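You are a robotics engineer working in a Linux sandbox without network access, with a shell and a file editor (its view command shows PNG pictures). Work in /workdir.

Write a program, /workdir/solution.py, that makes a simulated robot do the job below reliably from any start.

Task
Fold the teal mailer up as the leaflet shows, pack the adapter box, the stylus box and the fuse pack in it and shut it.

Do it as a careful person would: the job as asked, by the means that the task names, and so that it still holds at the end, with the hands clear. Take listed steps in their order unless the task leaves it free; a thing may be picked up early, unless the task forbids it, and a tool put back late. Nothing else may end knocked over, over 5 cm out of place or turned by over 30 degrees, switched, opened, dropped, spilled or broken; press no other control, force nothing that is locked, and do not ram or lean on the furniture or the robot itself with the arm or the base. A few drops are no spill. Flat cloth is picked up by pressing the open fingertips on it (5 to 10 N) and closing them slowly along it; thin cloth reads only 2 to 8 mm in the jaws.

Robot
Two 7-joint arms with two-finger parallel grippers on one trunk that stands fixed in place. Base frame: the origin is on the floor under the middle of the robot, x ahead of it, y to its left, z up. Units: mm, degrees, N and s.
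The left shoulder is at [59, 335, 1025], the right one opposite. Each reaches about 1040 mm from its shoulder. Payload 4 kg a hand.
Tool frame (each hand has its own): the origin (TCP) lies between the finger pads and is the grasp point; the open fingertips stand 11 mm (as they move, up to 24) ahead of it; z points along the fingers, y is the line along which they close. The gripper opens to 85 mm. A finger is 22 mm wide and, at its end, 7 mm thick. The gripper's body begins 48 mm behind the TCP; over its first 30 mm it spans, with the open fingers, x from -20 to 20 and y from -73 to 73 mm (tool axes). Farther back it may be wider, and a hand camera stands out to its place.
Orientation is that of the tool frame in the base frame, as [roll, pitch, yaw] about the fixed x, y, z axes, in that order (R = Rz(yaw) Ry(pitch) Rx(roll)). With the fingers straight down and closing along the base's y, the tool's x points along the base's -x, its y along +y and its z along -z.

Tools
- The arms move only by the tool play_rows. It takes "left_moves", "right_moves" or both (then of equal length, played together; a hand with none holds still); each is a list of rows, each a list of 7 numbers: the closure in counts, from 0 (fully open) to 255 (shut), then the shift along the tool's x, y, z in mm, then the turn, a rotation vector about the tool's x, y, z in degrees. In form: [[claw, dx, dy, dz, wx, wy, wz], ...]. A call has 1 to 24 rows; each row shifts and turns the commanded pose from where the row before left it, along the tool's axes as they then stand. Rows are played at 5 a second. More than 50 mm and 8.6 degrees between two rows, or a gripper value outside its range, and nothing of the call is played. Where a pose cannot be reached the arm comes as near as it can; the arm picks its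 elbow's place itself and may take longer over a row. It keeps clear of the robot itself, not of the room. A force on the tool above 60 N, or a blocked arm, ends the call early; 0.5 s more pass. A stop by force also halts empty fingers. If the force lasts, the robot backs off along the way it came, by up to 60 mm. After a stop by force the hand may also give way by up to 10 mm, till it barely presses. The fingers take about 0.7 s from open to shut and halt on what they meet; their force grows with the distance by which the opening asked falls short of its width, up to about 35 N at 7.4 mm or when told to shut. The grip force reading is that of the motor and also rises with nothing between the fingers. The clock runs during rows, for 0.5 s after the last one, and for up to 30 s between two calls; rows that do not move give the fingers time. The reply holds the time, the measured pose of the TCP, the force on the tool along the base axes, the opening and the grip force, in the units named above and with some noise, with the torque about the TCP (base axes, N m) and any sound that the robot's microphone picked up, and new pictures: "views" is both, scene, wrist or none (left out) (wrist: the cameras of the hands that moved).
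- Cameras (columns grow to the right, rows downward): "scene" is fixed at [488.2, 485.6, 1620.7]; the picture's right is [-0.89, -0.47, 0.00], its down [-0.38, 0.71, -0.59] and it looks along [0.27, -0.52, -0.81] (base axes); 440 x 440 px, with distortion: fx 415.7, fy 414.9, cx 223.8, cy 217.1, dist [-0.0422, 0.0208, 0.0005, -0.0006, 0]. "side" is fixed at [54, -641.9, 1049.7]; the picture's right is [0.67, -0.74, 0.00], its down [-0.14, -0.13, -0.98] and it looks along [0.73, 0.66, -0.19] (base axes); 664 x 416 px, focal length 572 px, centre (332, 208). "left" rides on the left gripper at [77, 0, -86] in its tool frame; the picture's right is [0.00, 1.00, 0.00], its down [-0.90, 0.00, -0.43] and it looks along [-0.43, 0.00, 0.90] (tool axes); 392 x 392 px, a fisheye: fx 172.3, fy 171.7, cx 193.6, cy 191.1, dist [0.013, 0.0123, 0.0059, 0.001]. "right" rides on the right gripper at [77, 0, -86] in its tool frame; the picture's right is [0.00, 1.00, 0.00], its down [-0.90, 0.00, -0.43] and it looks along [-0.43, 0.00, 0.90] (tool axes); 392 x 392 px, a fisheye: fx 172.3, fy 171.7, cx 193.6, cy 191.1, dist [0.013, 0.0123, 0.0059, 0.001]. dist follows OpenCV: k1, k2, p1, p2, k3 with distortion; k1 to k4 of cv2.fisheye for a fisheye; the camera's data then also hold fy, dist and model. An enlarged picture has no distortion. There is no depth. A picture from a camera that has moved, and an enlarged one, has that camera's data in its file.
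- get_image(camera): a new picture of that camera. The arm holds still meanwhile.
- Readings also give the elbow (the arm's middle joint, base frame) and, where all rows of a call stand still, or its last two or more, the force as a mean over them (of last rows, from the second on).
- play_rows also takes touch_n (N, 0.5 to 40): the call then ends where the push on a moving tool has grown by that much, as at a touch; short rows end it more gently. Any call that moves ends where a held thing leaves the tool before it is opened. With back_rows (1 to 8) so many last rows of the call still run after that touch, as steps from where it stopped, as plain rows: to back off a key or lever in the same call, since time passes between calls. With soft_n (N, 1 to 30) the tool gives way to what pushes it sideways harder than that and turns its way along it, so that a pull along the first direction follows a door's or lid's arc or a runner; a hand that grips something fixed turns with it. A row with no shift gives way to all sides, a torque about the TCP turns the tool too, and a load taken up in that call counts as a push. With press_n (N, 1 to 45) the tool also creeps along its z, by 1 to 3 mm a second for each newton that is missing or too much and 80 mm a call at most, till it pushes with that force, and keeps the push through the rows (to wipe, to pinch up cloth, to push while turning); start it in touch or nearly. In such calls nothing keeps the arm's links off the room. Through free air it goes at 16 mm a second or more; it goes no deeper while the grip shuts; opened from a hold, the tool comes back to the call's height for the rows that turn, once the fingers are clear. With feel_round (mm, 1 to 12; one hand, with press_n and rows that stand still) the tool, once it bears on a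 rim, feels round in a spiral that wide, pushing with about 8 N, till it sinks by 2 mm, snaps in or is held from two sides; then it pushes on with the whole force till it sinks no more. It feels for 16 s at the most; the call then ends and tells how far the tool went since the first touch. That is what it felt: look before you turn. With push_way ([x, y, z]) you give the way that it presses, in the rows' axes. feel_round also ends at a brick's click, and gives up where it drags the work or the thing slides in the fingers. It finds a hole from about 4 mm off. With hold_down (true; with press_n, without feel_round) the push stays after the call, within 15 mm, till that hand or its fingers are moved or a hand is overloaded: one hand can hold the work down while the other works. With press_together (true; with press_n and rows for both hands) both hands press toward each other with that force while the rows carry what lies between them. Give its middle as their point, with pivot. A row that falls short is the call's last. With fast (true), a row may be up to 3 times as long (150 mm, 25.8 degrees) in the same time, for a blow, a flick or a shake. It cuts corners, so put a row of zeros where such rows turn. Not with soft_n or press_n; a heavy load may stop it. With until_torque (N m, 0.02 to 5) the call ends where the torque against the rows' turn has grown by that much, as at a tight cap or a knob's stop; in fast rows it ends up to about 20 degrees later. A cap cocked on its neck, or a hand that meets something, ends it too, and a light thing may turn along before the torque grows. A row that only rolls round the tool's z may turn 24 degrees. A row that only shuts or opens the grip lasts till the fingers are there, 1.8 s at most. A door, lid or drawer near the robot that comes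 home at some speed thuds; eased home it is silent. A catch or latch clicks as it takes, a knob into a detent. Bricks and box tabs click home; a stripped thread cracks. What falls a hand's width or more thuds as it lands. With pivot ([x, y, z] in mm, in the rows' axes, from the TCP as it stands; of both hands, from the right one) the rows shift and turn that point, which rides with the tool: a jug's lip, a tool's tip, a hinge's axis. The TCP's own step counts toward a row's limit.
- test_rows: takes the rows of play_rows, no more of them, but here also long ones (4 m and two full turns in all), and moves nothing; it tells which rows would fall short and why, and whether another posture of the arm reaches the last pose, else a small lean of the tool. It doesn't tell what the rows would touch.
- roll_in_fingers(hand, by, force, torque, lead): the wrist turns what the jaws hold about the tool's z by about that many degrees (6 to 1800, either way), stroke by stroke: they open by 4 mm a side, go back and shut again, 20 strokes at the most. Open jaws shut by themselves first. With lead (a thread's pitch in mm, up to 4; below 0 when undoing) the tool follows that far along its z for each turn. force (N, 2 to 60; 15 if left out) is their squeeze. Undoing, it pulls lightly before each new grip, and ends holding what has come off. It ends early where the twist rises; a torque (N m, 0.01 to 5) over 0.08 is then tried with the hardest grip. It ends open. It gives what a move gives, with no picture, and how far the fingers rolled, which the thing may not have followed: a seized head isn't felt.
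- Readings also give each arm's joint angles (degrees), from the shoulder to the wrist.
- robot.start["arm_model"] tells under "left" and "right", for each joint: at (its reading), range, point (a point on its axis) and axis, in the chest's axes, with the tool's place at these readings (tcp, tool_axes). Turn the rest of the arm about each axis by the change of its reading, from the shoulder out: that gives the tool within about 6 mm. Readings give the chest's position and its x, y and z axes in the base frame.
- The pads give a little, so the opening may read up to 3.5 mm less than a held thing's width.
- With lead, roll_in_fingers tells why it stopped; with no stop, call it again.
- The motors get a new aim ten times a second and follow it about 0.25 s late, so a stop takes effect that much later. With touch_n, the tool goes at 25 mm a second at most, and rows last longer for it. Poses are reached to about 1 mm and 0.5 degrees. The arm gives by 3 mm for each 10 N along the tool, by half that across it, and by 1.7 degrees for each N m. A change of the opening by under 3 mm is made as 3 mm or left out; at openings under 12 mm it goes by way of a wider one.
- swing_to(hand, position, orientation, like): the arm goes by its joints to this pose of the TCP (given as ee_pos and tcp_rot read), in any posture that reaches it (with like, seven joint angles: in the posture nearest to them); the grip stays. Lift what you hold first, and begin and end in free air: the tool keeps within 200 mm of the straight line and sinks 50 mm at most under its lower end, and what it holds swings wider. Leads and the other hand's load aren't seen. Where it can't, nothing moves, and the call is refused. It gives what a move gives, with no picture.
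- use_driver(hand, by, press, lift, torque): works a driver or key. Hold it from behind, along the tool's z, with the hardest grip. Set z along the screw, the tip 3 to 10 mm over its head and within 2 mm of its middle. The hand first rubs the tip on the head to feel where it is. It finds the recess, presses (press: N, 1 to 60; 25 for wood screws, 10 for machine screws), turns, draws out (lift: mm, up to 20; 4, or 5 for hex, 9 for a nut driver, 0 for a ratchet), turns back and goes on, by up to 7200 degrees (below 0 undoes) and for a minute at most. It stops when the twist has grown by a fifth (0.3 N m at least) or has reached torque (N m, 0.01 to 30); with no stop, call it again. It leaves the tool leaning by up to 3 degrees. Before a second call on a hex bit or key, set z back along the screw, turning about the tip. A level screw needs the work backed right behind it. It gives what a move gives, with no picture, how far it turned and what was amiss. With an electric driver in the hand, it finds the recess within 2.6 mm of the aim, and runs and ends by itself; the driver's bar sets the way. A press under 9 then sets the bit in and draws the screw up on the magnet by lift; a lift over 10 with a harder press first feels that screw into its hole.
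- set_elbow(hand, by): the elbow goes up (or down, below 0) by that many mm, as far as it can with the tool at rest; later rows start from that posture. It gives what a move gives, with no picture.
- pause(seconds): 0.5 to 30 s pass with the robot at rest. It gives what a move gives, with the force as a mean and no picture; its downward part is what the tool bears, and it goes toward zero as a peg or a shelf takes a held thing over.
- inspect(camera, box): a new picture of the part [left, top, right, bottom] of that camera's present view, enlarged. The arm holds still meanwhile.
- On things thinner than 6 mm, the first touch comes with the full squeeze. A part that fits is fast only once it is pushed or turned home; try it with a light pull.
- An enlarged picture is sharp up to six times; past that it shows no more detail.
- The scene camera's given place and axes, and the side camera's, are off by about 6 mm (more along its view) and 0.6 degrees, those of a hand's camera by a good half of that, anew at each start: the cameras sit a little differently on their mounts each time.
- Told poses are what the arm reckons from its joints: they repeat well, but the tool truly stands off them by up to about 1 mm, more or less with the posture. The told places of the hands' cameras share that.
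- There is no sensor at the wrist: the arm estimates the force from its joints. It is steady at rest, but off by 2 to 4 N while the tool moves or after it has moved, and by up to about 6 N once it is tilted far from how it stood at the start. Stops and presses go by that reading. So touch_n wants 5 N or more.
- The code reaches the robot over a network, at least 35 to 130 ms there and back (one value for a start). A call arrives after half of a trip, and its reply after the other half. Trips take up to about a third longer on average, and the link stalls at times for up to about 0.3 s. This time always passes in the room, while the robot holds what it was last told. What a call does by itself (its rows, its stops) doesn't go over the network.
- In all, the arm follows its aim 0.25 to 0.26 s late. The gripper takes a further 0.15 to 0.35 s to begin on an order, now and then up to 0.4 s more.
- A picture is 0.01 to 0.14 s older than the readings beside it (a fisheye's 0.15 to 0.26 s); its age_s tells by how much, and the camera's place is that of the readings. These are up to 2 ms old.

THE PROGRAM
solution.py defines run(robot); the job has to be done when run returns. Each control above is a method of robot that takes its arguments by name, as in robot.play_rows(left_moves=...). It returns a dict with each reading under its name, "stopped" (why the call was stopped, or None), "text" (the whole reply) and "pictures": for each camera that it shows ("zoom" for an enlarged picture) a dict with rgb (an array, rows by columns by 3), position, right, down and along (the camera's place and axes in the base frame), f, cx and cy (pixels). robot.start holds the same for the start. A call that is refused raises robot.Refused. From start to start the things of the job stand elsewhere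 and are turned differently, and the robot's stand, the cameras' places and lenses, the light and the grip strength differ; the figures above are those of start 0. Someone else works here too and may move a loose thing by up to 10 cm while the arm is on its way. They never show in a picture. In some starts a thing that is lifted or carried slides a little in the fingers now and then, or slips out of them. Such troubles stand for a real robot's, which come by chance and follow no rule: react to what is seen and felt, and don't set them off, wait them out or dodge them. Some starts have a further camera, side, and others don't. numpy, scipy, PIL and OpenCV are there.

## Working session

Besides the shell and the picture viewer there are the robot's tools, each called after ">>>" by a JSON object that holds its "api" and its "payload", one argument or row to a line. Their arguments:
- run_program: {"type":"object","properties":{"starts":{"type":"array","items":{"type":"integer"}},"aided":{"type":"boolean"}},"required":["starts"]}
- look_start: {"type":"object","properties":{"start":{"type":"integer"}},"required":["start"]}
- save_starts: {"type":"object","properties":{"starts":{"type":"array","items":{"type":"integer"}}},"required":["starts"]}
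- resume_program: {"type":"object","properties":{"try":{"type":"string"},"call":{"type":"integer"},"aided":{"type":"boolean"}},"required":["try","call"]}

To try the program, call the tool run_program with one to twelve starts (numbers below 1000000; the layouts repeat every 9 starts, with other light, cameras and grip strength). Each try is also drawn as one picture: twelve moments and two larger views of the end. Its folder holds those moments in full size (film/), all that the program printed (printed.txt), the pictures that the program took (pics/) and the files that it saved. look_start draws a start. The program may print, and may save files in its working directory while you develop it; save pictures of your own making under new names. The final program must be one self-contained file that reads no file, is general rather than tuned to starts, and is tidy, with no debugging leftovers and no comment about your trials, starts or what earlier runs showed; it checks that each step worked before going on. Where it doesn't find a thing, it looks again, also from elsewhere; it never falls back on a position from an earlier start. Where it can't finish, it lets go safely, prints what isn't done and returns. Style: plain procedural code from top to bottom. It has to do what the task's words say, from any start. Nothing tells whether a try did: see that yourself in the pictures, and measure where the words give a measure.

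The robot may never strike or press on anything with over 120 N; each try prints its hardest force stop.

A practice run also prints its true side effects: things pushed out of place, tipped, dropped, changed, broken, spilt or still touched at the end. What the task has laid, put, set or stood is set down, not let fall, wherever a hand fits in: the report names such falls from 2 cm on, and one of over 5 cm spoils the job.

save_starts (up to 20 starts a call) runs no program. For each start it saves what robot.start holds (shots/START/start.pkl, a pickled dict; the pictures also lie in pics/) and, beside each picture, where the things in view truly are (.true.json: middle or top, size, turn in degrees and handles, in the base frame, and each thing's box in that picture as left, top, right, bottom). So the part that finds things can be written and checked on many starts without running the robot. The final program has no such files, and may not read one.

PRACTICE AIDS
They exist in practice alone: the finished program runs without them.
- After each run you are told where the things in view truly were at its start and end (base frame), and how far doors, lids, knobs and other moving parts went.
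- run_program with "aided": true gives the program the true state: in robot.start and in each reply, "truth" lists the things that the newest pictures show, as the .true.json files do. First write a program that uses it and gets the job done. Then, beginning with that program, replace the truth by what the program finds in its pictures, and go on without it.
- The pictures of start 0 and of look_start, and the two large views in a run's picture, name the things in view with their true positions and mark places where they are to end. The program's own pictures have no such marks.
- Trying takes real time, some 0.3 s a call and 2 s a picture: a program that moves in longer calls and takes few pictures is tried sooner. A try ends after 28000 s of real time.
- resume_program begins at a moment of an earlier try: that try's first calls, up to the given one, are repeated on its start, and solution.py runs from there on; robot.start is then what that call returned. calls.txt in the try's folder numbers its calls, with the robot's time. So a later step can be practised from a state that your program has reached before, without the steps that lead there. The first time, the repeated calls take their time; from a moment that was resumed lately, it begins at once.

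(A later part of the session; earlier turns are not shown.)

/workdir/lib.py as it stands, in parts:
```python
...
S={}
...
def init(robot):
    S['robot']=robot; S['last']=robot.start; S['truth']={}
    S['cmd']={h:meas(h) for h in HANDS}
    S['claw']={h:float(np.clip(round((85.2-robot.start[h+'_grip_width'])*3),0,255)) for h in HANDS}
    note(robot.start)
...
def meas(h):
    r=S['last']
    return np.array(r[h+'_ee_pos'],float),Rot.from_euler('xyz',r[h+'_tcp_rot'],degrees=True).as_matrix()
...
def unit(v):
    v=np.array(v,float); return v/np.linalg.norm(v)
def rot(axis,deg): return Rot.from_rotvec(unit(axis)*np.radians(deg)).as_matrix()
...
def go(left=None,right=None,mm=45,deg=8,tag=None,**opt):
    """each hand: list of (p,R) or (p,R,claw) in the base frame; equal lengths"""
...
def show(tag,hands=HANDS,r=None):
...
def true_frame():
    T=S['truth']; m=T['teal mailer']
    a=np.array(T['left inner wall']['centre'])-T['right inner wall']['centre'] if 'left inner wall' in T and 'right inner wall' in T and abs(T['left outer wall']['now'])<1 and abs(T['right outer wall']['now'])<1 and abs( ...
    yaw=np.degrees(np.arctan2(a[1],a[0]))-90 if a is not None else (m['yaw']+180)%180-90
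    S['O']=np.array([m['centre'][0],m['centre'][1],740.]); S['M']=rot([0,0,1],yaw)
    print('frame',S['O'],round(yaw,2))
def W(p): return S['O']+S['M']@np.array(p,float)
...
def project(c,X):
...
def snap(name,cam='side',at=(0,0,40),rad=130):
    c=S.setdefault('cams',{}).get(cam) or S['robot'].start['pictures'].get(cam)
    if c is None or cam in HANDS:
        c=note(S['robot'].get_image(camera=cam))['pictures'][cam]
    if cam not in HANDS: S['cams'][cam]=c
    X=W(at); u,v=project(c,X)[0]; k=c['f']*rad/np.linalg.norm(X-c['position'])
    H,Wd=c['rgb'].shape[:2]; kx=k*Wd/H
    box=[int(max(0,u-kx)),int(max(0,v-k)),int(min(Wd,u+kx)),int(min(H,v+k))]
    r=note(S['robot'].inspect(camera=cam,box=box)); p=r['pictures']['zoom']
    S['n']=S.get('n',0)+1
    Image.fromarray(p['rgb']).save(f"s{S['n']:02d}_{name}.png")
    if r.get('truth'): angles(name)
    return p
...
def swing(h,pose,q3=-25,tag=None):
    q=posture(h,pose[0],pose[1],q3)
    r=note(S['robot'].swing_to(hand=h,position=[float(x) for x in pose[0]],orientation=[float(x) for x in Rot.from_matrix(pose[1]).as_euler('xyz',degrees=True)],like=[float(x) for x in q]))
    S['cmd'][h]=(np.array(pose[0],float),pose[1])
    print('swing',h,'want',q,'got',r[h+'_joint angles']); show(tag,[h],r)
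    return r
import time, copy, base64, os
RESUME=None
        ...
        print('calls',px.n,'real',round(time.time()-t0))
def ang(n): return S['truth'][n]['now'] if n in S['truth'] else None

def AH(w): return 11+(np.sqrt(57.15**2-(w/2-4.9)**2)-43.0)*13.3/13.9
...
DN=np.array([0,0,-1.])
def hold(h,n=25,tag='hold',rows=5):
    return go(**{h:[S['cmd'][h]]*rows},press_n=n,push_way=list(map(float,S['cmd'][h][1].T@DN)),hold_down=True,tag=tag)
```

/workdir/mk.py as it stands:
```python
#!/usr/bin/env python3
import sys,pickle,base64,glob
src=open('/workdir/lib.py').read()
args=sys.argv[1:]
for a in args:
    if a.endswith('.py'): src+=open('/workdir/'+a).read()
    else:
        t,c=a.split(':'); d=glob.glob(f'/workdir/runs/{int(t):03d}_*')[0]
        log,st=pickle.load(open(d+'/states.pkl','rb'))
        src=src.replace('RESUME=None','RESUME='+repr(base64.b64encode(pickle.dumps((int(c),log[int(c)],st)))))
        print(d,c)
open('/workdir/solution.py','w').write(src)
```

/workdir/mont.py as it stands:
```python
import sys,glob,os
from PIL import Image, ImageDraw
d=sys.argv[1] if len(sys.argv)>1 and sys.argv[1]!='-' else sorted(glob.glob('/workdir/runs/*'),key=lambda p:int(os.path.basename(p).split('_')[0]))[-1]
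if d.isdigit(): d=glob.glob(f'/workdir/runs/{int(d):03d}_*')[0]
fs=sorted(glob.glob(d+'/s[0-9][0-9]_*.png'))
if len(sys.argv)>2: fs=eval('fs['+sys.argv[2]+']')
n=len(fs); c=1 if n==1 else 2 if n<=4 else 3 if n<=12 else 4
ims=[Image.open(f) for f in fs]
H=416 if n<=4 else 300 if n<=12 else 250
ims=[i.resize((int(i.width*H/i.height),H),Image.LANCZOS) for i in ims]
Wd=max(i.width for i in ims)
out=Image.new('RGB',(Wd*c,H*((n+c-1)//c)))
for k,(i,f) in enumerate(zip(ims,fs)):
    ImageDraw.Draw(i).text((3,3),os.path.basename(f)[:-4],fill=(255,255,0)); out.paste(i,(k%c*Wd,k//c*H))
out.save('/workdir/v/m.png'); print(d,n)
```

```bash
cd /workdir; cat >> lib.py <<'E'

U=np.array([1.,0,0]); V=np.array([0,1.,0]); UP=np.array([0,0,1.])
def HAND(s): return 'left' if s>0 else 'right'
def claw_for(w): return float(np.clip(255-3*w,0,255))
def aim(az,lean):
    """tool z and x: z leans from straight down toward azimuth az; x is on the upper side"""
    a,l=np.radians(az),np.radians(lean); h=np.array([np.cos(a),np.sin(a),0])
    return h*np.sin(l)+DN*np.cos(l),h*np.cos(l)+UP*np.sin(l)
def Q(pt,z,x,w,finger=None,edge=None,claw=None):
    """pose in the mailer frame; pt = middle of the fingertips, or of the pad on the side `finger`, or its corner toward `edge`"""
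    z=unit(z); x=unit(np.array(x,float)-z*np.dot(x,z)); y=np.cross(z,x)
    p=np.array(pt,float)-z*AH(w)
    if finger is not None: p=p-y*np.sign(y@finger)*w/2
    if edge is not None: p=p-x*np.sign(x@edge)*11
    return W(p),S['M']@np.column_stack([x,y,z]),claw_for(w) if claw is None else claw
def do(h,way,**k): return go(**{h:way},**k)
def holdpose(u,v,az,lean,zz,w=85):
    z,x=aim(az,lean); return Q([u,v,zz],z,x,w,edge=DN if lean>0.5 else None)
def press(h,u,v,az,lean,w=85,n=25):
    do(h,[holdpose(u,v,az,lean,25,w),holdpose(u,v,az,lean,8,w)])
    do(h,[holdpose(u,v,az,lean,2,w)],mm=3)
    return hold(h,n)
def lift_off(h,dz=25):
    p,R=meas(h); S['cmd'][h]=(p,R); return do(h,[(p+[0,0,dz],R)])
def arc(deg): return np.cos(np.radians(deg)),np.sin(np.radians(deg))
E
cat > e7.py <<'E'
def wing_lift(s):
    a,b=HAND(s),HAND(-s); S['watch']=[a+' lid wing','lid','back wall']
    z,x=aim(0,15); Rr=rot(U,-3*s); z,x=Rr@z,Rr@x
    pad=lambda v,h,w=85,claw=None:Q([173,s*v,h],z,x,w,finger=s*V,edge=DN,claw=claw)
    swing(b,holdpose(165,-40*s,55*s,40,120))
    swing(a,pad(145,120))
    press(b,165,-40*s,55*s,40)
    do(a,[pad(142,20),pad(140,6)],tag='at')
    do(a,[pad(139,-0.5)]*2,mm=3,tag='low')
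    do(a,[pad(130,-0.5)],mm=2,tag='in')
    way=lambda t:pad(81.5+53.5*arc(t)[0]-5,-0.5+53.5*arc(t)[1]*min(1,1-(t-30)/150))
    do(a,[way(t) for t in (4,8,13,19,25,32)],tag='32')
    do(a,[way(t) for t in (40,50,60)],tag='60')
    snap('wing60',at=(170,s*80,30),rad=90)
    do(a,[pad(92,25,60),pad(85,18,35),pad(84,14,15),pad(83.5,14,8),pad(83,14,3,255),pad(83,14,3,255),pad(83,14,3,255)],tag='pinch')
    snap('pinch',at=(170,s*80,30),rad=90)
def about(pose,point,axis,deg):
    Rr=rot(S['M']@axis,deg); c=W(point)
    return (c+Rr@(pose[0]-c),Rr@pose[1])+tuple(pose[2:])
def lid_raise(s):
    a,b=HAND(s),HAND(-s)
    lift_off(b,30)
    press(b,-25,-25*s,30*s,60)
    p0=S['cmd'][a]
    for lo,hi in ((0,30),(30,65)):
        do(a,[about(p0,[51.5,0,1.5],-V,t) for t in np.arange(lo+5,hi+1,5)],tag=f'roll {hi}')
    snap('up',at=(80,s*40,80),rad=160)
    do(a,[about(p0,[51.5,0,1.5],-V,t) for t in np.arange(60,29,-5)],tag='back')
    p,R=S['cmd'][a]
    do(a,[(p,R,120)]*3+[(p-R[:,2]*70,R,120)],tag='off')
    snap('rest',at=(80,s*40,80),rad=160)
def main(robot):
    true_frame()
    wing_lift(1)
    lid_raise(1)
E
./mk.py e7.py
```

```text
(no output)
```

>>> {"api": "run_program", "payload": {
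  "starts": [4],
  "aided": true
}}

```text
start 4: the program ran to its end; ended at 46 s after 23 calls; force stops 0; side effects: post box is still touched; post box front is still touched; picture: runs/016_start4/film.png
truly, at the start (base frame, mm): teal mailer middle [612.0, 42.0, 741.0], turned -80.0 degrees; adapter box middle [686.0, 264.0, 748.0], turned -105.0 degrees; teal mailer inside top [616.0, 43.0, 743.0], turned -80.0 degrees; stylus box middle [774.0, 272.0, 748.0], turned -94.0 degrees; fuse pack middle [736.0, -339.0, 748.0], turned -124.0 degrees; teal mailer right front ear middle [550.0, -82.0, 741.0], turned to -0.0 degrees (shut 90.0, open 0.0); teal mailer right wall top middle [639.0, -115.0, 741.0], turned to -0.0 degrees (shut 90.0, open 0.0); teal mailer left inner wall middle [579.0, 233.0, 741.0], turned to -0.0 degrees (shut 90.0, open 0.0); teal mailer right outer wall middle [633.0, -81.0, 741.0], turned to -0.0 degrees (shut 90.0, open 0.0); teal mailer left front ear middle [512.0, 139.0, 741.0], turned to -0.0 degrees (shut 90.0, open 0.0); teal mailer right inner wall middle [645.0, -149.0, 741.0], turned to -0.0 degrees (shut 90.0, open 0.0); teal mailer left wall top middle [585.0, 200.0, 741.0], turned to -0.0 degrees (shut 90.0, open 0.0); teal mailer left outer wall middle [591.0, 166.0, 741.0], turned to -0.0 degrees (shut 90.0, open 0.0); teal mailer front wall middle [530.0, 28.0, 741.0], turned to 0.0 degrees (shut 90.0, open 0.0); teal mailer right back ear middle [711.0, -55.0, 741.0], turned to 0.0 degrees (shut 90.0, open 0.0); teal mailer left back ear middle [673.0, 167.0, 741.0], turned to 0.0 degrees (shut 90.0, open 0.0)
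truly, at the end (base frame, mm): teal mailer middle [620.0, 22.0, 741.0], turned -81.0 degrees; adapter box middle [686.0, 264.0, 748.0], turned -105.0 degrees; teal mailer inside top [624.0, 22.0, 743.0], turned -81.0 degrees; stylus box middle [774.0, 272.0, 748.0], turned -94.0 degrees; fuse pack middle [736.0, -339.0, 748.0], turned -124.0 degrees; teal mailer front wall middle [538.0, 8.0, 742.0], turned to 0.1 degrees (shut 90.0, open 0.0); teal mailer back wall middle [702.0, 35.0, 741.0], turned to -0.0 degrees (shut 90.0, open 0.0); teal mailer right front ear middle [558.0, -103.0, 742.0], turned to 0.0 degrees (shut 90.0, open 0.0); teal mailer right outer wall middle [640.0, -102.0, 742.0], turned to 0.0 degrees (shut 90.0, open 0.0); teal mailer left front ear middle [521.0, 119.0, 742.0], turned to 0.0 degrees (shut 90.0, open 0.0); teal mailer left outer wall middle [600.0, 145.0, 741.0], turned to 0.0 degrees (shut 90.0, open 0.0); teal mailer left back ear middle [682.0, 146.0, 742.0], turned to 0.6 degrees (shut 90.0, open 0.0); teal mailer left lid wing middle [765.0, 151.0, 750.0], turned to 20.3 degrees (shut 90.0, open 0.0); teal mailer right back ear middle [719.0, -76.0, 742.0], turned to 0.5 degrees (shut 90.0, open 0.0); teal mailer right wall top middle [646.0, -136.0, 742.0], turned to -0.0 degrees (shut 90.0, open 0.0); teal mailer left wall top middle [594.0, 179.0, 742.0], turned to -0.0 degrees (shut 90.0, open 0.0)
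truly, parts that move: teal mailer right front ear turns from 90 (shut) to 0 (open) degrees: -0 at the start, -0 to -0 on the way, 0 at the end; teal mailer right wall top turns from 90 (shut) to 0 (open) degrees: -0 at the start, -0 to -0 on the way, -0 at the end; teal mailer left inner wall turns from 90 (shut) to 0 (open) degrees: -0 at the start, -0 to -0 on the way, 0 at the end; teal mailer right outer wall turns from 90 (shut) to 0 (open) degrees: -0 at the start, -0 to -0 on the way, 0 at the end; teal mailer left front ear turns from 90 (shut) to 0 (open) degrees: -0 at the start, -0 to -0 on the way, 0 at the end; teal mailer right inner wall turns from 90 (shut) to 0 (open) degrees: -0 at the start, -0 to -0 on the way, -0 at the end; teal mailer left wall top turns from 90 (shut) to 0 (open) degrees: -0 at the start, -0 to -0 on the way, -0 at the end; teal mailer left outer wall turns from 90 (shut) to 0 (open) degrees: -0 at the start, -0 to -0 on the way, 0 at the end
[None] t=15.8 l: [180.5 102.9 136. ] err [-0.2 -0.4  0.3] 0.3 F [-0.3  0.4 -0.2] w 85.1 | 0.0 -0.0 -0.0 | [0. 0. 1.] -80.0 0
#5 [hold] t=19.8 r: [168.1 -38.5  17.3] err [ 2.2  0.8 -0.2] 0.8 F [-6.5 -2.5 23.2] w 85.6 | 0.0 0.0 -0.0 | [1.2 0.8 2. ] -80.0 0
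#6 [at] t=21.2 l: [179.9  98.1  21.5] err [-0.8 -0.3 -0.2] 0.3 F [-0.9  1.7  0.8] w 85.1 | 0.0 0.0 -0.0 | [1.2 0.8 2. ] -80.0 0
#7 [low] t=22.6 l: [180.3  97.5  16.1] err [-0.5  0.2  0.9] 0.4 F [-1.1  1.1 -0.4] w 85.1 | 0.0 0.0 -0.0 | [1.2 0.8 2. ] -80.0 0
#8 [in] t=24.1 l: [180.6  94.3  15.6] err [-1.2  5.9  0.4] 0.6 F [-3.4  7.1  2.3] w 85.6 | -0.0 0.0 -0.0 | [1.2 0.8 2. ] -80.0 0
#9 [32] t=25.9 l: [181.2  85.6  43.3] err [-0.5  5.5  0.1] 0.6 F [0.4 7.7 2.9] w 85.6 | 31.4 0.0 -0.0 | [2.1 0.6 2. ] -80.0 0
#10 [60] t=27.1 l: [181.8  67.   61.2] err [0.  5.6 8.9] 1.3 F [-5.3  9.5 12.3] w 85.6 | 59.2 0.0 -0.0 | [2.1 0.6 2. ] -80.0 0
  angles wing60 {'left lid wing': 59} base [2.1 0.6 2. ] -80.0 0
#12 [pinch] t=29.4 l: [185.9 107.4  50.1] err [ 4.3 25.6  9.6] 2.6 F [ 0.6 24.8 13.3] w 2.4 | 25.4 0.0 -0.1 | [  8.8 -19.8   2. ] -81.0 0
  angles pinch {'left back ear': 1, 'left lid wing': 26, 'tuck flap': 1} base [  8.8 -19.8   2. ] -81.0 0
#14 [None] t=30.8 r: [166.4 -39.2  22.7] err [0. 0. 0.] 0.0 F [0.2 0.5 0.8] w 85.1 STOP stopped in row 1 (left hand): the held thing left the tool; the commanded pose is now the measured one <stopped in row 1 (left hand)=the held thing left the tool; the commanded pose is now the measured one> | 20.3 0.1 -0.2 | [  4.3 -22.1   2. ] -81.0 0
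#17 [hold] t=35.8 r: [-27.9 -26.2  16.9] err [ 0.5  0.9 -0.1] 1.2 F [-4.1 -3.7 25.2] w 85.6 | 20.3 0.1 -0.0 | [  4.5 -21.1   1. ] -81.0 0
#18 [roll 30] t=37.7 l: [140.5  82.6  98. ] err [-0.4 -0.4 -0.2] 0.1 F [ 1.7 -1.   2.5] w 0.0 | 20.3 0.1 -0.0 | [  4.5 -21.1   1. ] -81.0 0
#19 [roll 65] t=40.5 l: [ 68.9  82.1 129.9] err [-0.3 -0.9 -2.1] 0.1 F [0.4 0.8 3.6] w 0.0 | 20.3 0.1 -0.0 | [  4.5 -21.1   1. ] -81.0 0
  angles up {'left back ear': 1, 'left lid wing': 20, 'right lid wing': 1, 'tuck flap': 1} base [  4.5 -21.1   1. ] -81.0 0
#21 [back] t=42.8 l: [140.6  81.8  96.5] err [-0.2 -1.2 -1.7] 0.4 F [-0.8  0.4  2. ] w 0.0 | 20.3 0.1 -0.0 | [  4.5 -21.1   1. ] -81.0 0
#22 [off] t=45.7 l: [ 92.3  85.4 146.4] err [ 1.  -0.8 -1.2] 0.2 F [-0.5 -0.7  2. ] w 45.5 | 20.3 0.1 -0.0 | [  4.5 -21.1   1. ] -81.0 0
  angles rest {'left back ear': 1, 'left lid wing': 20, 'right lid wing': 1, 'tuck flap': 1} base [  4.5 -21.1   1. ] -81.0 0
calls 23 real 89
```

```bash
cd /workdir; python3 - <<'E'
s=open('e7.py').read()
a=s.index("    way=lambda t:"); b=s.index("    snap('pinch'")
s=s[:a]+"""    way=lambda t,over=5,drop=0:pad(81.5+53.5*arc(t)[0]+1.5*arc(t)[1]-over,-0.5+53.5*arc(t)[1]-drop)
    do(a,[way(t) for t in (4,8,13,19,25,32)]+[way(40,4),way(48,3),way(55,2)],tag='55')
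    do(a,[way(50,-2),way(40,-2,3),way(35,-1,14)],tag='relax')
    do(a,[way(45,0,16),way(55,0,19),way(70,0,26),pad(90,22),pad(85,18)],tag='90')
    snap('wing90',at=(170,s*80,30),rad=90)
    do(a,[pad(85,18,60)]*2+[pad(85,18,35)]*2+[pad(85,18,12)]*2+[pad(83,18,3,255)]*4,tag='pinch')
"""+s[b:]
open('e7.py','w').write(s)
E
./mk.py e7.py 16:5 ; cat runs/016_start4/calls.txt | head -12
```

```text
/workdir/runs/016_start4 5
1 5.2 s swing_to
2 15.8 s swing_to
3 17.2 s play_rows
4 18.2 s play_rows
5 19.8 s play_rows
6 21.2 s play_rows
7 22.6 s play_rows
8 24.1 s play_rows
9 25.9 s play_rows
10 27.1 s play_rows
11 27.2 s inspect
12 29.4 s play_rows
```

```bash
cd /workdir; python3 - <<'E'
s=open('lib.py').read()
a=s.index("import time, copy, base64, os"); b=s.index("def ang(n)")
s=s[:a]+'''import time, copy, base64, os, builtins, zlib
RESUME=None
QUIET=[False]
def print(*a,**k):
    if not QUIET[0]: builtins.print(*a,**k)
class Proxy:
    def __init__(s,r):
        s.r=r; s.Refused=r.Refused; s.start=r.start; s.n=0; s.log=[]; s.old=[]
        if RESUME:
            s.start,s.old=pickle.loads(zlib.decompress(base64.b64decode(RESUME))); QUIET[0]=True
    def __getattr__(s,k):
        f=getattr(s.r,k)
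        def g(**a):
            if s.n<len(s.old):
                k0,a0,r=s.old[s.n]
                if k0!=k or repr(a0)!=repr(a): builtins.print('REPLAY DIFFERS at',s.n+1,k0,k)
                if s.n==len(s.old)-1: QUIET[0]=False
            else: r=f(**a)
            s.n+=1; s.log.append((k,a,r)); return r
        return g
def slim(r,keep):
    r=dict(r)
    if not keep and r.get('pictures'): r['pictures']={n:{**p,'rgb':np.zeros_like(p['rgb'])} for n,p in r['pictures'].items()}
    return r
def run(robot):
    t0=time.time()
    px=Proxy(robot); init(px)
    try: main(px)
    finally:
        open('states.pkl','wb').write(zlib.compress(pickle.dumps((px.start,[(k,a,slim(r,k!='inspect')) for k,a,r in px.log]))))
        builtins.print('calls',px.n,'real',round(time.time()-t0))
'''+s[b:]
s=s.replace("""    Image.fromarray(p['rgb']).save(f"s{S['n']:02d}_{name}.png")""","""    if p['rgb'].any(): Image.fromarray(p['rgb']).save(f"s{S['n']:02d}_{name}.png")""")
s=s.replace("""    print('swing',h,'want',q,'got',r[h+'_joint angles']); show(tag,[h],r)""","""    print('swing',h,np.round(r[h+'_joint angles']).astype(int),'' if np.abs(q-r[h+'_joint angles']).max()<25 else f'WANTED {q}')""")
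open('lib.py','w').write(s)
open('mk.py','w').write('''#!/usr/bin/env python3
import sys,pickle,base64,glob,zlib
src=open('/workdir/lib.py').read()
for a in sys.argv[1:]:
    if a.endswith('.py'): src+=open('/workdir/'+a).read()
    else:
        t,c=a.split(':'); d=glob.glob(f'/workdir/runs/{int(t):03d}_*')[0]
        st,log=pickle.loads(zlib.decompress(open(d+'/states.pkl','rb').read()))
        src=src.replace('RESUME=None','RESUME='+repr(base64.b64encode(zlib.compress(pickle.dumps((st,log[:int(c)]))))))
        print(d,c,len(src))
open('/workdir/solution.py','w').write(src)
''')
E
./mk.py e7.py
```

```text
(no output)
```

>>> {"api": "run_program", "payload": {
  "starts": [4],
  "aided": true
}}

```text
start 4: the program ran to its end; ended at 49 s after 24 calls; force stops 0; side effects: post box is still touched; post box front is still touched; picture: runs/017_start4/film.png
truly, at the start (base frame, mm): teal mailer middle [612.0, 42.0, 741.0], turned -80.0 degrees; adapter box middle [686.0, 264.0, 748.0], turned -105.0 degrees; teal mailer inside top [616.0, 43.0, 743.0], turned -80.0 degrees; stylus box middle [774.0, 272.0, 748.0], turned -94.0 degrees; fuse pack middle [736.0, -339.0, 748.0], turned -124.0 degrees; teal mailer right front ear middle [550.0, -82.0, 741.0], turned to -0.0 degrees (shut 90.0, open 0.0); teal mailer right wall top middle [639.0, -115.0, 741.0], turned to -0.0 degrees (shut 90.0, open 0.0); teal mailer left inner wall middle [579.0, 233.0, 741.0], turned to -0.0 degrees (shut 90.0, open 0.0); teal mailer right outer wall middle [633.0, -81.0, 741.0], turned to -0.0 degrees (shut 90.0, open 0.0); teal mailer left front ear middle [512.0, 139.0, 741.0], turned to -0.0 degrees (shut 90.0, open 0.0); teal mailer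 right inner wall middle [645.0, -149.0, 741.0], turned to -0.0 degrees (shut 90.0, open 0.0); teal mailer left wall top middle [585.0, 200.0, 741.0], turned to -0.0 degrees (shut 90.0, open 0.0); teal mailer left outer wall middle [591.0, 166.0, 741.0], turned to -0.0 degrees (shut 90.0, open 0.0); teal mailer front wall middle [530.0, 28.0, 741.0], turned to 0.0 degrees (shut 90.0, open 0.0); teal mailer right back ear middle [711.0, -55.0, 741.0], turned to 0.0 degrees (shut 90.0, open 0.0); teal mailer left back ear middle [673.0, 167.0, 741.0], turned to 0.0 degrees (shut 90.0, open 0.0)
truly, at the end (base frame, mm): teal mailer middle [614.0, 44.0, 741.0], turned -80.0 degrees; adapter box middle [686.0, 264.0, 748.0], turned -105.0 degrees; teal mailer inside top [618.0, 44.0, 743.0], turned -80.0 degrees; stylus box middle [774.0, 272.0, 748.0], turned -94.0 degrees; fuse pack middle [736.0, -339.0, 748.0], turned -124.0 degrees; teal mailer front wall middle [533.0, 30.0, 741.0], turned to 0.0 degrees (shut 90.0, open 0.0); teal mailer right front ear middle [553.0, -81.0, 742.0], turned to 0.0 degrees (shut 90.0, open 0.0); teal mailer right outer wall middle [635.0, -80.0, 742.0], turned to 0.0 degrees (shut 90.0, open 0.0); teal mailer back wall middle [696.0, 58.0, 742.0], turned to 0.0 degrees (shut 90.0, open 0.0); teal mailer right wall top middle [641.0, -114.0, 742.0], turned to -0.0 degrees (shut 90.0, open 0.0); teal mailer right back ear middle [714.0, -54.0, 742.0], turned to 0.1 degrees (shut 90.0, open 0.0); teal mailer left front ear middle [515.0, 141.0, 742.0], turned to 0.0 degrees (shut 90.0, open 0.0); teal mailer left back ear middle [676.0, 168.0, 742.0], turned to 0.1 degrees (shut 90.0, open 0.0); teal mailer left outer wall middle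 [593.0, 167.0, 742.0], turned to 0.0 degrees (shut 90.0, open 0.0); teal mailer left lid wing middle [759.0, 174.0, 748.0], turned to 16.9 degrees (shut 90.0, open 0.0); teal mailer right inner wall middle [647.0, -147.0, 742.0], turned to -0.0 degrees (shut 90.0, open 0.0)
truly, parts that move: teal mailer right front ear turns from 90 (shut) to 0 (open) degrees: -0 at the start, -0 to -0 on the way, 0 at the end; teal mailer right wall top turns from 90 (shut) to 0 (open) degrees: -0 at the start, -0 to -0 on the way, -0 at the end; teal mailer left inner wall turns from 90 (shut) to 0 (open) degrees: -0 at the start, -0 to -0 on the way, -0 at the end; teal mailer right outer wall turns from 90 (shut) to 0 (open) degrees: -0 at the start, -0 to -0 on the way, 0 at the end; teal mailer left front ear turns from 90 (shut) to 0 (open) degrees: -0 at the start, -0 to -0 on the way, 0 at the end; teal mailer right inner wall turns from 90 (shut) to 0 (open) degrees: -0 at the start, -0 to -0 on the way, -0 at the end; teal mailer left wall top turns from 90 (shut) to 0 (open) degrees: -0 at the start, -0 to -0 on the way, -0 at the end; teal mailer left outer wall turns from 90 (shut) to 0 (open) degrees: -0 at the start, -0 to -0 on the way, 0 at the end
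frame [612.  42. 740.] 9.8
swing right [  7  64 -25  49 -11  43  58] 
swing left [  5  58 -25  50  28  61 -37] 
#5 [hold] t=19.7 r: [168.1 -38.5  17.1] err [ 2.2  0.8 -0.4] 0.7 F [-7.2 -2.  23.4] w 85.6 | 0.0 0.0 -0.0 | [2.1 0.6 2. ] -80.0 0
#6 [at] t=21.1 l: [180.1  97.9  21.9] err [-0.6 -0.5  0.2] 0.2 F [-0.7  1.5  0.1] w 85.1 | 0.0 0.0 -0.0 | [2.1 0.6 2. ] -80.0 0
#7 [low] t=22.4 l: [180.1  96.8  15.9] err [-0.6 -0.5  0.7] 0.2 F [-2.   0.1  0.4] w 85.1 | 0.0 0.0 -0.0 | [2.1 0.6 2. ] -80.0 0
#8 [in] t=24.0 l: [181.   94.3  15.5] err [-0.8  5.9  0.3] 0.6 F [-4.1  7.7  2.2] w 85.6 | 0.0 0.0 -0.0 | [2.1 0.6 2. ] -80.0 0
#9 [55] t=26.4 l: [181.   71.3  59.8] err [-0.1  1.7  0.8] 0.3 F [-0.4  2.7  2.1] w 85.1 | 52.8 0.0 -0.0 | [2.1 0.6 2. ] -80.0 0
#10 [relax] t=27.6 l: [180.6  85.7  32.8] err [-0.2  0.2  0.9] 0.2 F [-0.7  1.9  1.2] w 85.1 | 15.4 0.0 -0.0 | [2.1 0.6 2. ] -80.0 0
#11 [90] t=29.1 l: [180.7  42.9  34.2] err [ 0.  -0.4  0.5] 0.2 F [1.3 0.6 1.1] w 85.1 | 16.8 0.0 -0.0 | [2.1 0.6 2. ] -80.0 0
  angles wing90 {'left lid wing': 17} base [2.1 0.6 2. ] -80.0 0
#13 [pinch] t=32.7 l: [177.6  83.1  44.5] err [0.3 0.2 0. ] 0.2 F [0.  2.6 0.9] w 0.0 | 16.9 0.0 -0.0 | [2.1 0.6 2. ] -80.0 0
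  angles pinch {'left lid wing': 17} base [2.1 0.6 2. ] -80.0 0
#18 [hold] t=39.0 r: [-31.5 -26.9  17. ] err [-3.  -0.4 -0. ] 0.9 F [-3.3 -3.5 24.3] w 86.0 | 16.9 0.0 0.0 | [2.1 0.6 1. ] -80.0 0
#19 [roll 30] t=41.1 l: [139.   82.6 101.5] err [ 0.1 -0.2 -0.1] 0.3 F [1.7 1.  1.9] w 0.0 | 16.9 -0.0 0.0 | [2.1 0.6 1. ] -80.0 0
#20 [roll 65] t=43.3 l: [ 65.5  81.7 134.2] err [-0.  -1.2  0.5] 0.2 F [1.1 0.8 3.7] w 0.0 | 16.9 -0.0 0.0 | [2.3 1.6 1. ] -80.0 0
  angles up {'left lid wing': 17} base [2.3 1.6 1. ] -80.0 0
#22 [back] t=46.5 l: [139.4  82.9 100.8] err [ 0.5  0.1 -0.8] 0.1 F [ 0.  -0.9 -0.6] w 0.0 | 16.9 -0.0 0.0 | [2.3 1.6 1. ] -80.0 0
#23 [off] t=48.8 l: [ 89.7  86.7 149.1] err [ 0.1  0.3 -2. ] 0.1 F [-0.9 -0.  -0.5] w 45.5 | 16.9 -0.0 0.0 | [2.3 1.6 1. ] -80.0 0
  angles rest {'left lid wing': 17} base [2.3 1.6 1. ] -80.0 0
calls 24 real 79
```

```bash
cd /workdir; python3 - <<'E'
s=open('e7.py').read()
a=s.index("    do(a,[way(50,-2)"); b=s.index("    snap('wing90'")
s=s[:a]+"""    do(a,[way(55,-4,-6),pad(142,30),pad(140,2)],tag='relax')
    do(a,[way(15,2,12),way(20,2,13),way(27,2,13),way(35,2,14),way(45,1,16),way(55,0,20),way(70,0,28),pad(90,20),pad(85,18)],tag='90')
"""+s[b:]
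open('e7.py','w').write(s)
E
./mk.py e7.py 17:9
```

```text
/workdir/runs/017_start4 9 2175916
```

>>> {"api": "resume_program", "payload": {
  "try": "017_start4",
  "call": 9,
  "aided": true
}}

```text
start 4: the program ran to its end; ended at 51 s after 15 calls; force stops 0; side effects: post box is still touched; post box front is still touched; picture: runs/018_start4/film.png
truly, at the start (base frame, mm): teal mailer middle [612.0, 42.0, 741.0], turned -80.0 degrees; adapter box middle [686.0, 264.0, 748.0], turned -105.0 degrees; teal mailer inside top [616.0, 43.0, 743.0], turned -80.0 degrees; stylus box middle [774.0, 272.0, 748.0], turned -94.0 degrees; fuse pack middle [736.0, -339.0, 748.0], turned -124.0 degrees; teal mailer right front ear middle [550.0, -82.0, 741.0], turned to -0.0 degrees (shut 90.0, open 0.0); teal mailer right wall top middle [639.0, -115.0, 741.0], turned to -0.0 degrees (shut 90.0, open 0.0); teal mailer left inner wall middle [579.0, 233.0, 741.0], turned to -0.0 degrees (shut 90.0, open 0.0); teal mailer right outer wall middle [633.0, -81.0, 741.0], turned to -0.0 degrees (shut 90.0, open 0.0); teal mailer left front ear middle [512.0, 139.0, 741.0], turned to -0.0 degrees (shut 90.0, open 0.0); teal mailer right inner wall middle [645.0, -149.0, 741.0], turned to -0.0 degrees (shut 90.0, open 0.0); teal mailer left wall top middle [585.0, 200.0, 741.0], turned to -0.0 degrees (shut 90.0, open 0.0); teal mailer left outer wall middle [591.0, 166.0, 741.0], turned to -0.0 degrees (shut 90.0, open 0.0); teal mailer front wall middle [530.0, 28.0, 741.0], turned to 0.0 degrees (shut 90.0, open 0.0); teal mailer right back ear middle [711.0, -55.0, 741.0], turned to 0.0 degrees (shut 90.0, open 0.0); teal mailer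 left back ear middle [673.0, 167.0, 741.0], turned to 0.0 degrees (shut 90.0, open 0.0)
truly, at the end (base frame, mm): teal mailer middle [616.0, 41.0, 741.0], turned -80.0 degrees; adapter box middle [686.0, 264.0, 748.0], turned -105.0 degrees; teal mailer inside top [620.0, 42.0, 743.0], turned -80.0 degrees; stylus box middle [774.0, 272.0, 748.0], turned -94.0 degrees; fuse pack middle [736.0, -339.0, 748.0], turned -124.0 degrees; teal mailer front wall middle [535.0, 27.0, 742.0], turned to 0.1 degrees (shut 90.0, open 0.0); teal mailer right front ear middle [555.0, -84.0, 742.0], turned to 0.3 degrees (shut 90.0, open 0.0); teal mailer left lid wing middle [744.0, 163.0, 804.0], turned to 47.9 degrees (shut 90.0, open 0.0); teal mailer right outer wall middle [638.0, -82.0, 742.0], turned to 0.2 degrees (shut 90.0, open 0.0); teal mailer back wall middle [695.0, 55.0, 755.0], turned to 24.4 degrees (shut 90.0, open 0.0); teal mailer left back ear middle [674.0, 166.0, 754.0], turned to 0.1 degrees (shut 90.0, open 0.0); teal mailer right wall top middle [644.0, -116.0, 742.0], turned to 0.0 degrees (shut 90.0, open 0.0); teal mailer right back ear middle [713.0, -56.0, 754.0], turned to 0.2 degrees (shut 90.0, open 0.0); teal mailer left front ear middle [516.0, 138.0, 742.0], turned to 0.0 degrees (shut 90.0, open 0.0); teal mailer lid middle [768.0, 68.0, 789.0], turned to 0.6 degrees (shut 90.0, open 0.0); teal mailer left outer wall middle [594.0, 164.0, 742.0], turned to 0.0 degrees (shut 90.0, open 0.0)
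truly, parts that move: teal mailer right front ear turns from 90 (shut) to 0 (open) degrees: -0 at the start, -0 to 0.3 on the way, 0.3 at the end; teal mailer right wall top turns from 90 (shut) to 0 (open) degrees: -0 at the start, -0 to -0 on the way, 0 at the end; teal mailer left inner wall turns from 90 (shut) to 0 (open) degrees: -0 at the start, -0 to -0 on the way, -0 at the end; teal mailer right outer wall turns from 90 (shut) to 0 (open) degrees: -0 at the start, -0 to 0.2 on the way, 0.2 at the end; teal mailer left front ear turns from 90 (shut) to 0 (open) degrees: -0 at the start, -0 to -0 on the way, 0 at the end; teal mailer right inner wall turns from 90 (shut) to 0 (open) degrees: -0 at the start, -0 to -0 on the way, -0 at the end; teal mailer left wall top turns from 90 (shut) to 0 (open) degrees: -0 at the start, -0 to -0 on the way, -0 at the end; teal mailer left outer wall turns from 90 (shut) to 0 (open) degrees: -0 at the start, -0 to -0 on the way, 0 at the end
#9 [55] t=26.4 l: [181.   71.3  59.8] err [-0.1  1.7  0.8] 0.3 F [-0.4  2.7  2.1] w 85.1 | 52.8 0.0 -0.0 | [2.1 0.6 2. ] -80.0 0
#10 [relax] t=28.7 l: [180.6  98.7  18. ] err [-0.2  0.4  0.3] 0.2 F [0.1 1.  0.6] w 85.1 | 22.8 0.0 -0.0 | [2.1 0.6 2. ] -80.0 0
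#11 [90] t=31.8 l: [180.6  43.5  33.8] err [-0.2  0.2  0.1] 0.1 F [-0.4  4.5 -0.3] w 85.1 | 86.2 0.0 -0.0 | [2.1 0.6 2. ] -80.0 0
  angles wing90 {'left lid wing': 86} base [2.1 0.6 2. ] -80.0 0
#13 [pinch] t=34.9 l: [177.4  84.7  44.9] err [-0.2  1.8  0.4] 0.4 F [-2.5  3.5  1.5] w 3.3 | 87.5 0.0 -0.0 | [2.1 0.6 2. ] -80.0 0
  angles pinch {'left lid wing': 88} base [2.1 0.6 2. ] -80.0 0
#18 [hold] t=41.0 r: [-31.6 -26.4  16.7] err [-3.1  0.1 -0.3] 1.0 F [-5.3 -3.8 25.7] w 86.0 | 87.1 0.1 -0.0 | [ 2.6 -2.5  1. ] -80.0 0
#19 [roll 30] t=43.0 l: [140.   82.7 101.4] err [ 1.1 -0.  -0.2] 0.5 F [ 3.  -0.4  1.1] w 3.3 | 86.8 5.6 27.1 | [ 3.8 -1.7  2. ] -80.0 0
#20 [roll 65] t=45.0 l: [ 66.1  82.3 133.2] err [ 0.5 -0.6 -0.5] 0.2 F [ 3.5 -0.1 -0.5] w 3.3 | 86.7 5.8 62.1 | [ 3.8 -1.7  2. ] -80.0 0
  angles up {'back wall': 62, 'left lid wing': 87, 'lid': 6} base [ 3.8 -1.7  2. ] -80.0 0
#22 [back] t=47.6 l: [139.9  83.3 103.9] err [0.9 0.6 2.3] 0.2 F [ 1.2 -0.3  4.2] w 2.9 | 86.6 6.3 27.0 | [ 3.8 -1.7  1. ] -80.0 0
#23 [off] t=50.6 l: [ 88.7  86.3 151. ] err [-0.8 -0.3 -0.1] 0.3 F [-0.   0.4  1.9] w 44.9 | 47.9 0.6 24.4 | [ 3.8 -1.7  1. ] -80.0 0
  angles rest {'back wall': 24, 'left lid wing': 48, 'lid': 1} base [ 3.8 -1.7  1. ] -80.0 0
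calls 24 real 50
```

```bash
cd /workdir; python3 mont.py
```

```text
/workdir/runs/018_start4 4
```

View /workdir/v/m.png

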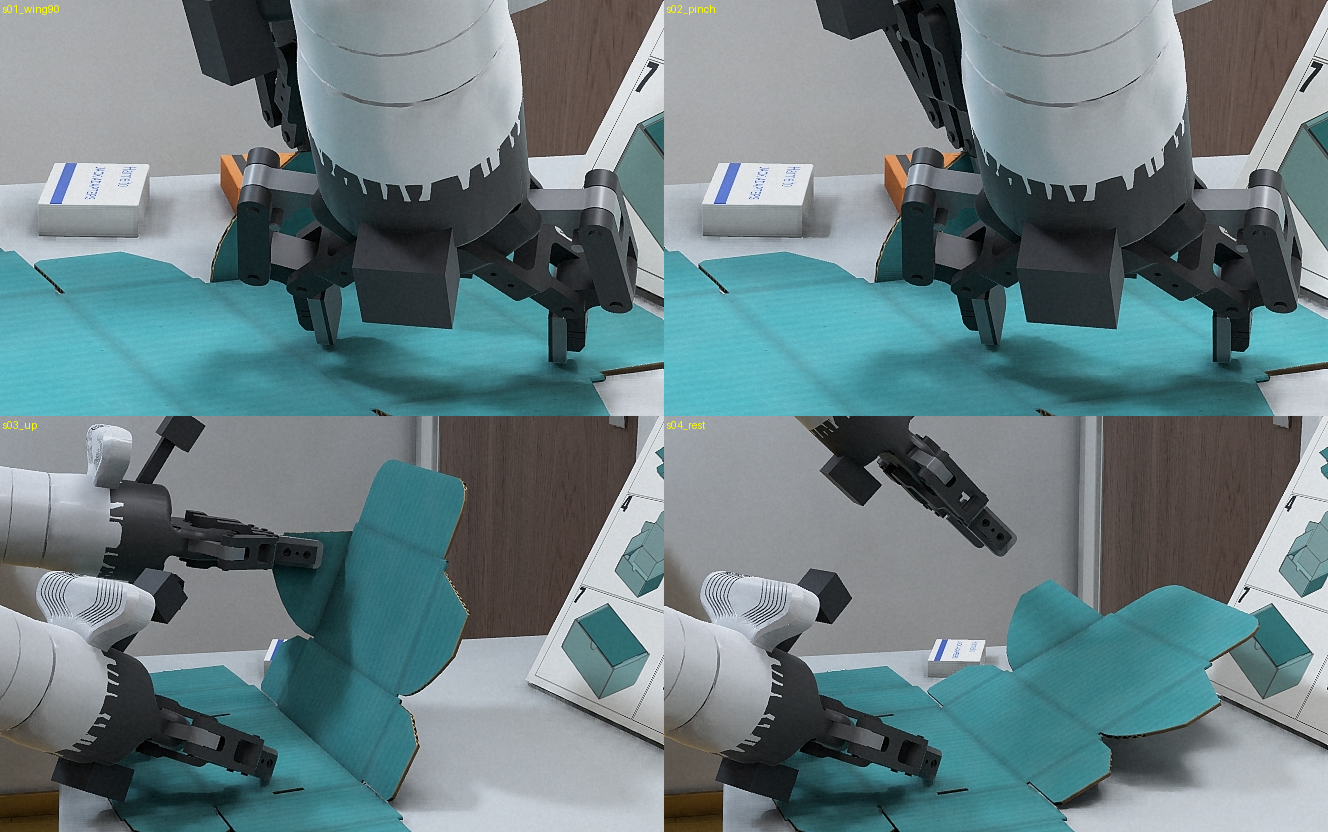

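```bash
cd /workdir; cat > e8.py <<'E'
def main(robot):
    c=robot.start['pictures']['side']
    p=np.array([560.,-150,960]); d=unit(np.r_[(p-c['position'])[:2],0]); r=np.cross(d,[0,0,1])
    S['O']=np.zeros(3); S['M']=np.eye(3)
    do('left',(np.array([400.,450,1100]),S['cmd']['left'][1]))
    def shot(n):
        pp,R=meas('right')
        X=pp-R[:,2]*75; u,v=project(c,X)[0]
        z=robot.inspect(camera='side',box=[int(u-175),int(v-110),int(u+175),int(v+110)])['pictures']['zoom']
        pickle.dump((z,pp,R,S['last']['right_grip_width']),open(n+'.pkl','wb'))
    R=np.column_stack([r,np.cross(DN,r),DN])
    swing('right',(p,R)); do('right',[(p,R,255)]*6); shot('a')
    R=np.column_stack([d,np.cross(DN,d),DN])
    do('right',[(p,R,255)]); shot('b')
    do('right',[(p,R,110)]*6); shot('c')
    do('right',[(p,R,0)]*6); shot('d')
E
./mk.py e8.py
```

```text
(no output)
```

>>> {"api": "run_program", "payload": {
  "starts": [4]
}}

```text
start 4: the program crashed; ended at 15 s after 4 calls; force stops 0; side effects: none; picture: runs/019_start4/film.png
truly, at the start (base frame, mm): teal mailer middle [612.0, 42.0, 741.0], turned -80.0 degrees; adapter box middle [686.0, 264.0, 748.0], turned -105.0 degrees; teal mailer inside top [616.0, 43.0, 743.0], turned -80.0 degrees; stylus box middle [774.0, 272.0, 748.0], turned -94.0 degrees; fuse pack middle [736.0, -339.0, 748.0], turned -124.0 degrees; teal mailer right front ear middle [550.0, -82.0, 741.0], turned to -0.0 degrees (shut 90.0, open 0.0); teal mailer right wall top middle [639.0, -115.0, 741.0], turned to -0.0 degrees (shut 90.0, open 0.0); teal mailer left inner wall middle [579.0, 233.0, 741.0], turned to -0.0 degrees (shut 90.0, open 0.0); teal mailer right outer wall middle [633.0, -81.0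, 741.0], turned to -0.0 degrees (shut 90.0, open 0.0); teal mailer left front ear middle [512.0, 139.0, 741.0], turned to -0.0 degrees (shut 90.0, open 0.0); teal mailer right inner wall middle [645.0, -149.0, 741.0], turned to -0.0 degrees (shut 90.0, open 0.0); teal mailer left wall top middle [585.0, 200.0, 741.0], turned to -0.0 degrees (shut 90.0, open 0.0); teal mailer left outer wall middle [591.0, 166.0, 741.0], turned to -0.0 degrees (shut 90.0, open 0.0); teal mailer front wall middle [530.0, 28.0, 741.0], turned to 0.0 degrees (shut 90.0, open 0.0); teal mailer right back ear middle [711.0, -55.0, 741.0], turned to 0.0 degrees (shut 90.0, open 0.0); teal mailer left back ear middle [673.0, 167.0, 741.0], turned to 0.0 degrees (shut 90.0, open 0.0)
truly, at the end (base frame, mm): teal mailer middle [612.0, 42.0, 741.0], turned -80.0 degrees; adapter box middle [686.0, 264.0, 748.0], turned -105.0 degrees; teal mailer inside top [616.0, 43.0, 743.0], turned -80.0 degrees; stylus box middle [774.0, 272.0, 748.0], turned -94.0 degrees; fuse pack middle [736.0, -339.0, 748.0], turned -124.0 degrees; teal mailer right front ear middle [550.0, -82.0, 741.0], turned to -0.0 degrees (shut 90.0, open 0.0); teal mailer right inner wall middle [645.0, -149.0, 741.0], turned to -0.0 degrees (shut 90.0, open 0.0); teal mailer right wall top middle [639.0, -115.0, 741.0], turned to -0.0 degrees (shut 90.0, open 0.0); teal mailer right outer wall middle [633.0, -81.0, 741.0], turned to -0.0 degrees (shut 90.0, open 0.0); teal mailer right back ear middle [711.0, -55.0, 741.0], turned to 0.0 degrees (shut 90.0, open 0.0); teal mailer front wall middle [530.0, 28.0, 741.0], turned to 0.0 degrees (shut 90.0, open 0.0); teal mailer back wall middle [694.0, 56.0, 741.0], turned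 to -0.0 degrees (shut 90.0, open 0.0); teal mailer right lid wing middle [792.0, -33.0, 741.0], turned to 0.0 degrees (shut 90.0, open 0.0); teal mailer left front ear middle [512.0, 139.0, 741.0], turned to -0.0 degrees (shut 90.0, open 0.0); teal mailer lid middle [774.0, 70.0, 741.0], turned to -0.0 degrees (shut 90.0, open 0.0); teal mailer left outer wall middle [591.0, 166.0, 741.0], turned to -0.0 degrees (shut 90.0, open 0.0)
truly, parts that move: teal mailer right front ear turns from 90 (shut) to 0 (open) degrees: -0 at the start, -0 to -0 on the way, -0 at the end; teal mailer right wall top turns from 90 (shut) to 0 (open) degrees: -0 at the start, -0 to -0 on the way, -0 at the end; teal mailer left inner wall turns from 90 (shut) to 0 (open) degrees: -0 at the start, -0 to -0 on the way, -0 at the end; teal mailer right outer wall turns from 90 (shut) to 0 (open) degrees: -0 at the start, -0 to -0 on the way, -0 at the end; teal mailer left front ear turns from 90 (shut) to 0 (open) degrees: -0 at the start, -0 to -0 on the way, -0 at the end; teal mailer right inner wall turns from 90 (shut) to 0 (open) degrees: -0 at the start, -0 to -0 on the way, -0 at the end; teal mailer left wall top turns from 90 (shut) to 0 (open) degrees: -0 at the start, -0 to -0 on the way, -0 at the end; teal mailer left outer wall turns from 90 (shut) to 0 (open) degrees: -0 at the start, -0 to -0 on the way, -0 at the end
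swing right [  7  36 -23  75  14  72 -34] 
calls 3 real 17
Traceback (most recent call last):
  File "solution.py", line 187, in run
    try: main(px)
         ~~~~^^^^
  File "solution.py", line 239, in main
    swing('right',(p,R)); do('right',[(p,R,255)]*6); shot('a')
                                                     ~~~~^^^^^
  File "solution.py", line 236, in shot
    z=robot.inspect(camera='side',box=[int(u-175),int(v-110),int(u+175),int(v+110)])['pictures']['zoom']
      ~~~~~~~~~~~~~^^^^^^^^^^^^^^^^^^^^^^^^^^^^^^^^^^^^^^^^^^^^^^^^^^^^^^^^^^^^^^^^^
  File "solution.py", line 177, in g
    else: r=f(**a)
            ~^^^^^
Refused: -22 is not a number from 0 to 416
```

```bash
cd /workdir; sed -i 's/\[560.,-150,960\]/[560.,-150,860]/; s/box=\[int(u-175),int(v-110),int(u+175),int(v+110)\]/box=[int(u-175),max(0,int(v-110)),int(u+175),max(0,int(v-110))+220]/' e8.py; ./mk.py e8.py
```

```text
(no output)
```

>>> {"api": "run_program", "payload": {
  "starts": [4],
  "aided": true
}}

```text
start 4: the program ran to its end; ended at 24 s after 10 calls; force stops 0; side effects: none; picture: runs/020_start4/film.png
truly, at the start (base frame, mm): teal mailer middle [612.0, 42.0, 741.0], turned -80.0 degrees; adapter box middle [686.0, 264.0, 748.0], turned -105.0 degrees; teal mailer inside top [616.0, 43.0, 743.0], turned -80.0 degrees; stylus box middle [774.0, 272.0, 748.0], turned -94.0 degrees; fuse pack middle [736.0, -339.0, 748.0], turned -124.0 degrees; teal mailer right front ear middle [550.0, -82.0, 741.0], turned to -0.0 degrees (shut 90.0, open 0.0); teal mailer right wall top middle [639.0, -115.0, 741.0], turned to -0.0 degrees (shut 90.0, open 0.0); teal mailer left inner wall middle [579.0, 233.0, 741.0], turned to -0.0 degrees (shut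 90.0, open 0.0); teal mailer right outer wall middle [633.0, -81.0, 741.0], turned to -0.0 degrees (shut 90.0, open 0.0); teal mailer left front ear middle [512.0, 139.0, 741.0], turned to -0.0 degrees (shut 90.0, open 0.0); teal mailer right inner wall middle [645.0, -149.0, 741.0], turned to -0.0 degrees (shut 90.0, open 0.0); teal mailer left wall top middle [585.0, 200.0, 741.0], turned to -0.0 degrees (shut 90.0, open 0.0); teal mailer left outer wall middle [591.0, 166.0, 741.0], turned to -0.0 degrees (shut 90.0, open 0.0); teal mailer front wall middle [530.0, 28.0, 741.0], turned to 0.0 degrees (shut 90.0, open 0.0); teal mailer right back ear middle [711.0, -55.0, 741.0], turned to 0.0 degrees (shut 90.0, open 0.0); teal mailer left back ear middle [673.0, 167.0, 741.0], turned to 0.0 degrees (shut 90.0, open 0.0)
truly, at the end (base frame, mm): teal mailer middle [612.0, 42.0, 741.0], turned -80.0 degrees; adapter box middle [686.0, 264.0, 748.0], turned -105.0 degrees; teal mailer inside top [616.0, 43.0, 743.0], turned -80.0 degrees; stylus box middle [774.0, 272.0, 748.0], turned -94.0 degrees; fuse pack middle [736.0, -339.0, 748.0], turned -124.0 degrees; teal mailer right front ear middle [550.0, -82.0, 741.0], turned to -0.0 degrees (shut 90.0, open 0.0); teal mailer right inner wall middle [645.0, -149.0, 741.0], turned to -0.0 degrees (shut 90.0, open 0.0); teal mailer right wall top middle [639.0, -115.0, 741.0], turned to -0.0 degrees (shut 90.0, open 0.0); teal mailer right outer wall middle [633.0, -81.0, 741.0], turned to -0.0 degrees (shut 90.0, open 0.0); teal mailer right back ear middle [711.0, -55.0, 741.0], turned to 0.0 degrees (shut 90.0, open 0.0); teal mailer front wall middle [530.0, 28.0, 741.0], turned to 0.0 degrees (shut 90.0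, open 0.0); teal mailer back wall middle [694.0, 56.0, 741.0], turned to -0.0 degrees (shut 90.0, open 0.0); teal mailer right lid wing middle [792.0, -33.0, 741.0], turned to 0.0 degrees (shut 90.0, open 0.0); teal mailer left front ear middle [512.0, 139.0, 741.0], turned to -0.0 degrees (shut 90.0, open 0.0); teal mailer lid middle [774.0, 70.0, 741.0], turned to -0.0 degrees (shut 90.0, open 0.0); teal mailer left outer wall middle [591.0, 166.0, 741.0], turned to -0.0 degrees (shut 90.0, open 0.0)
truly, parts that move: teal mailer right front ear turns from 90 (shut) to 0 (open) degrees: -0 at the start, -0 to -0 on the way, -0 at the end; teal mailer right wall top turns from 90 (shut) to 0 (open) degrees: -0 at the start, -0 to -0 on the way, -0 at the end; teal mailer left inner wall turns from 90 (shut) to 0 (open) degrees: -0 at the start, -0 to -0 on the way, -0 at the end; teal mailer right outer wall turns from 90 (shut) to 0 (open) degrees: -0 at the start, -0 to -0 on the way, -0 at the end; teal mailer left front ear turns from 90 (shut) to 0 (open) degrees: -0 at the start, -0 to -0 on the way, -0 at the end; teal mailer right inner wall turns from 90 (shut) to 0 (open) degrees: -0 at the start, -0 to -0 on the way, -0 at the end; teal mailer left wall top turns from 90 (shut) to 0 (open) degrees: -0 at the start, -0 to -0 on the way, -0 at the end; teal mailer left outer wall turns from 90 (shut) to 0 (open) degrees: -0 at the start, -0 to -0 on the way, -0 at the end
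swing right [  6  43 -24  83  19  58 -39] 
calls 10 real 34
```

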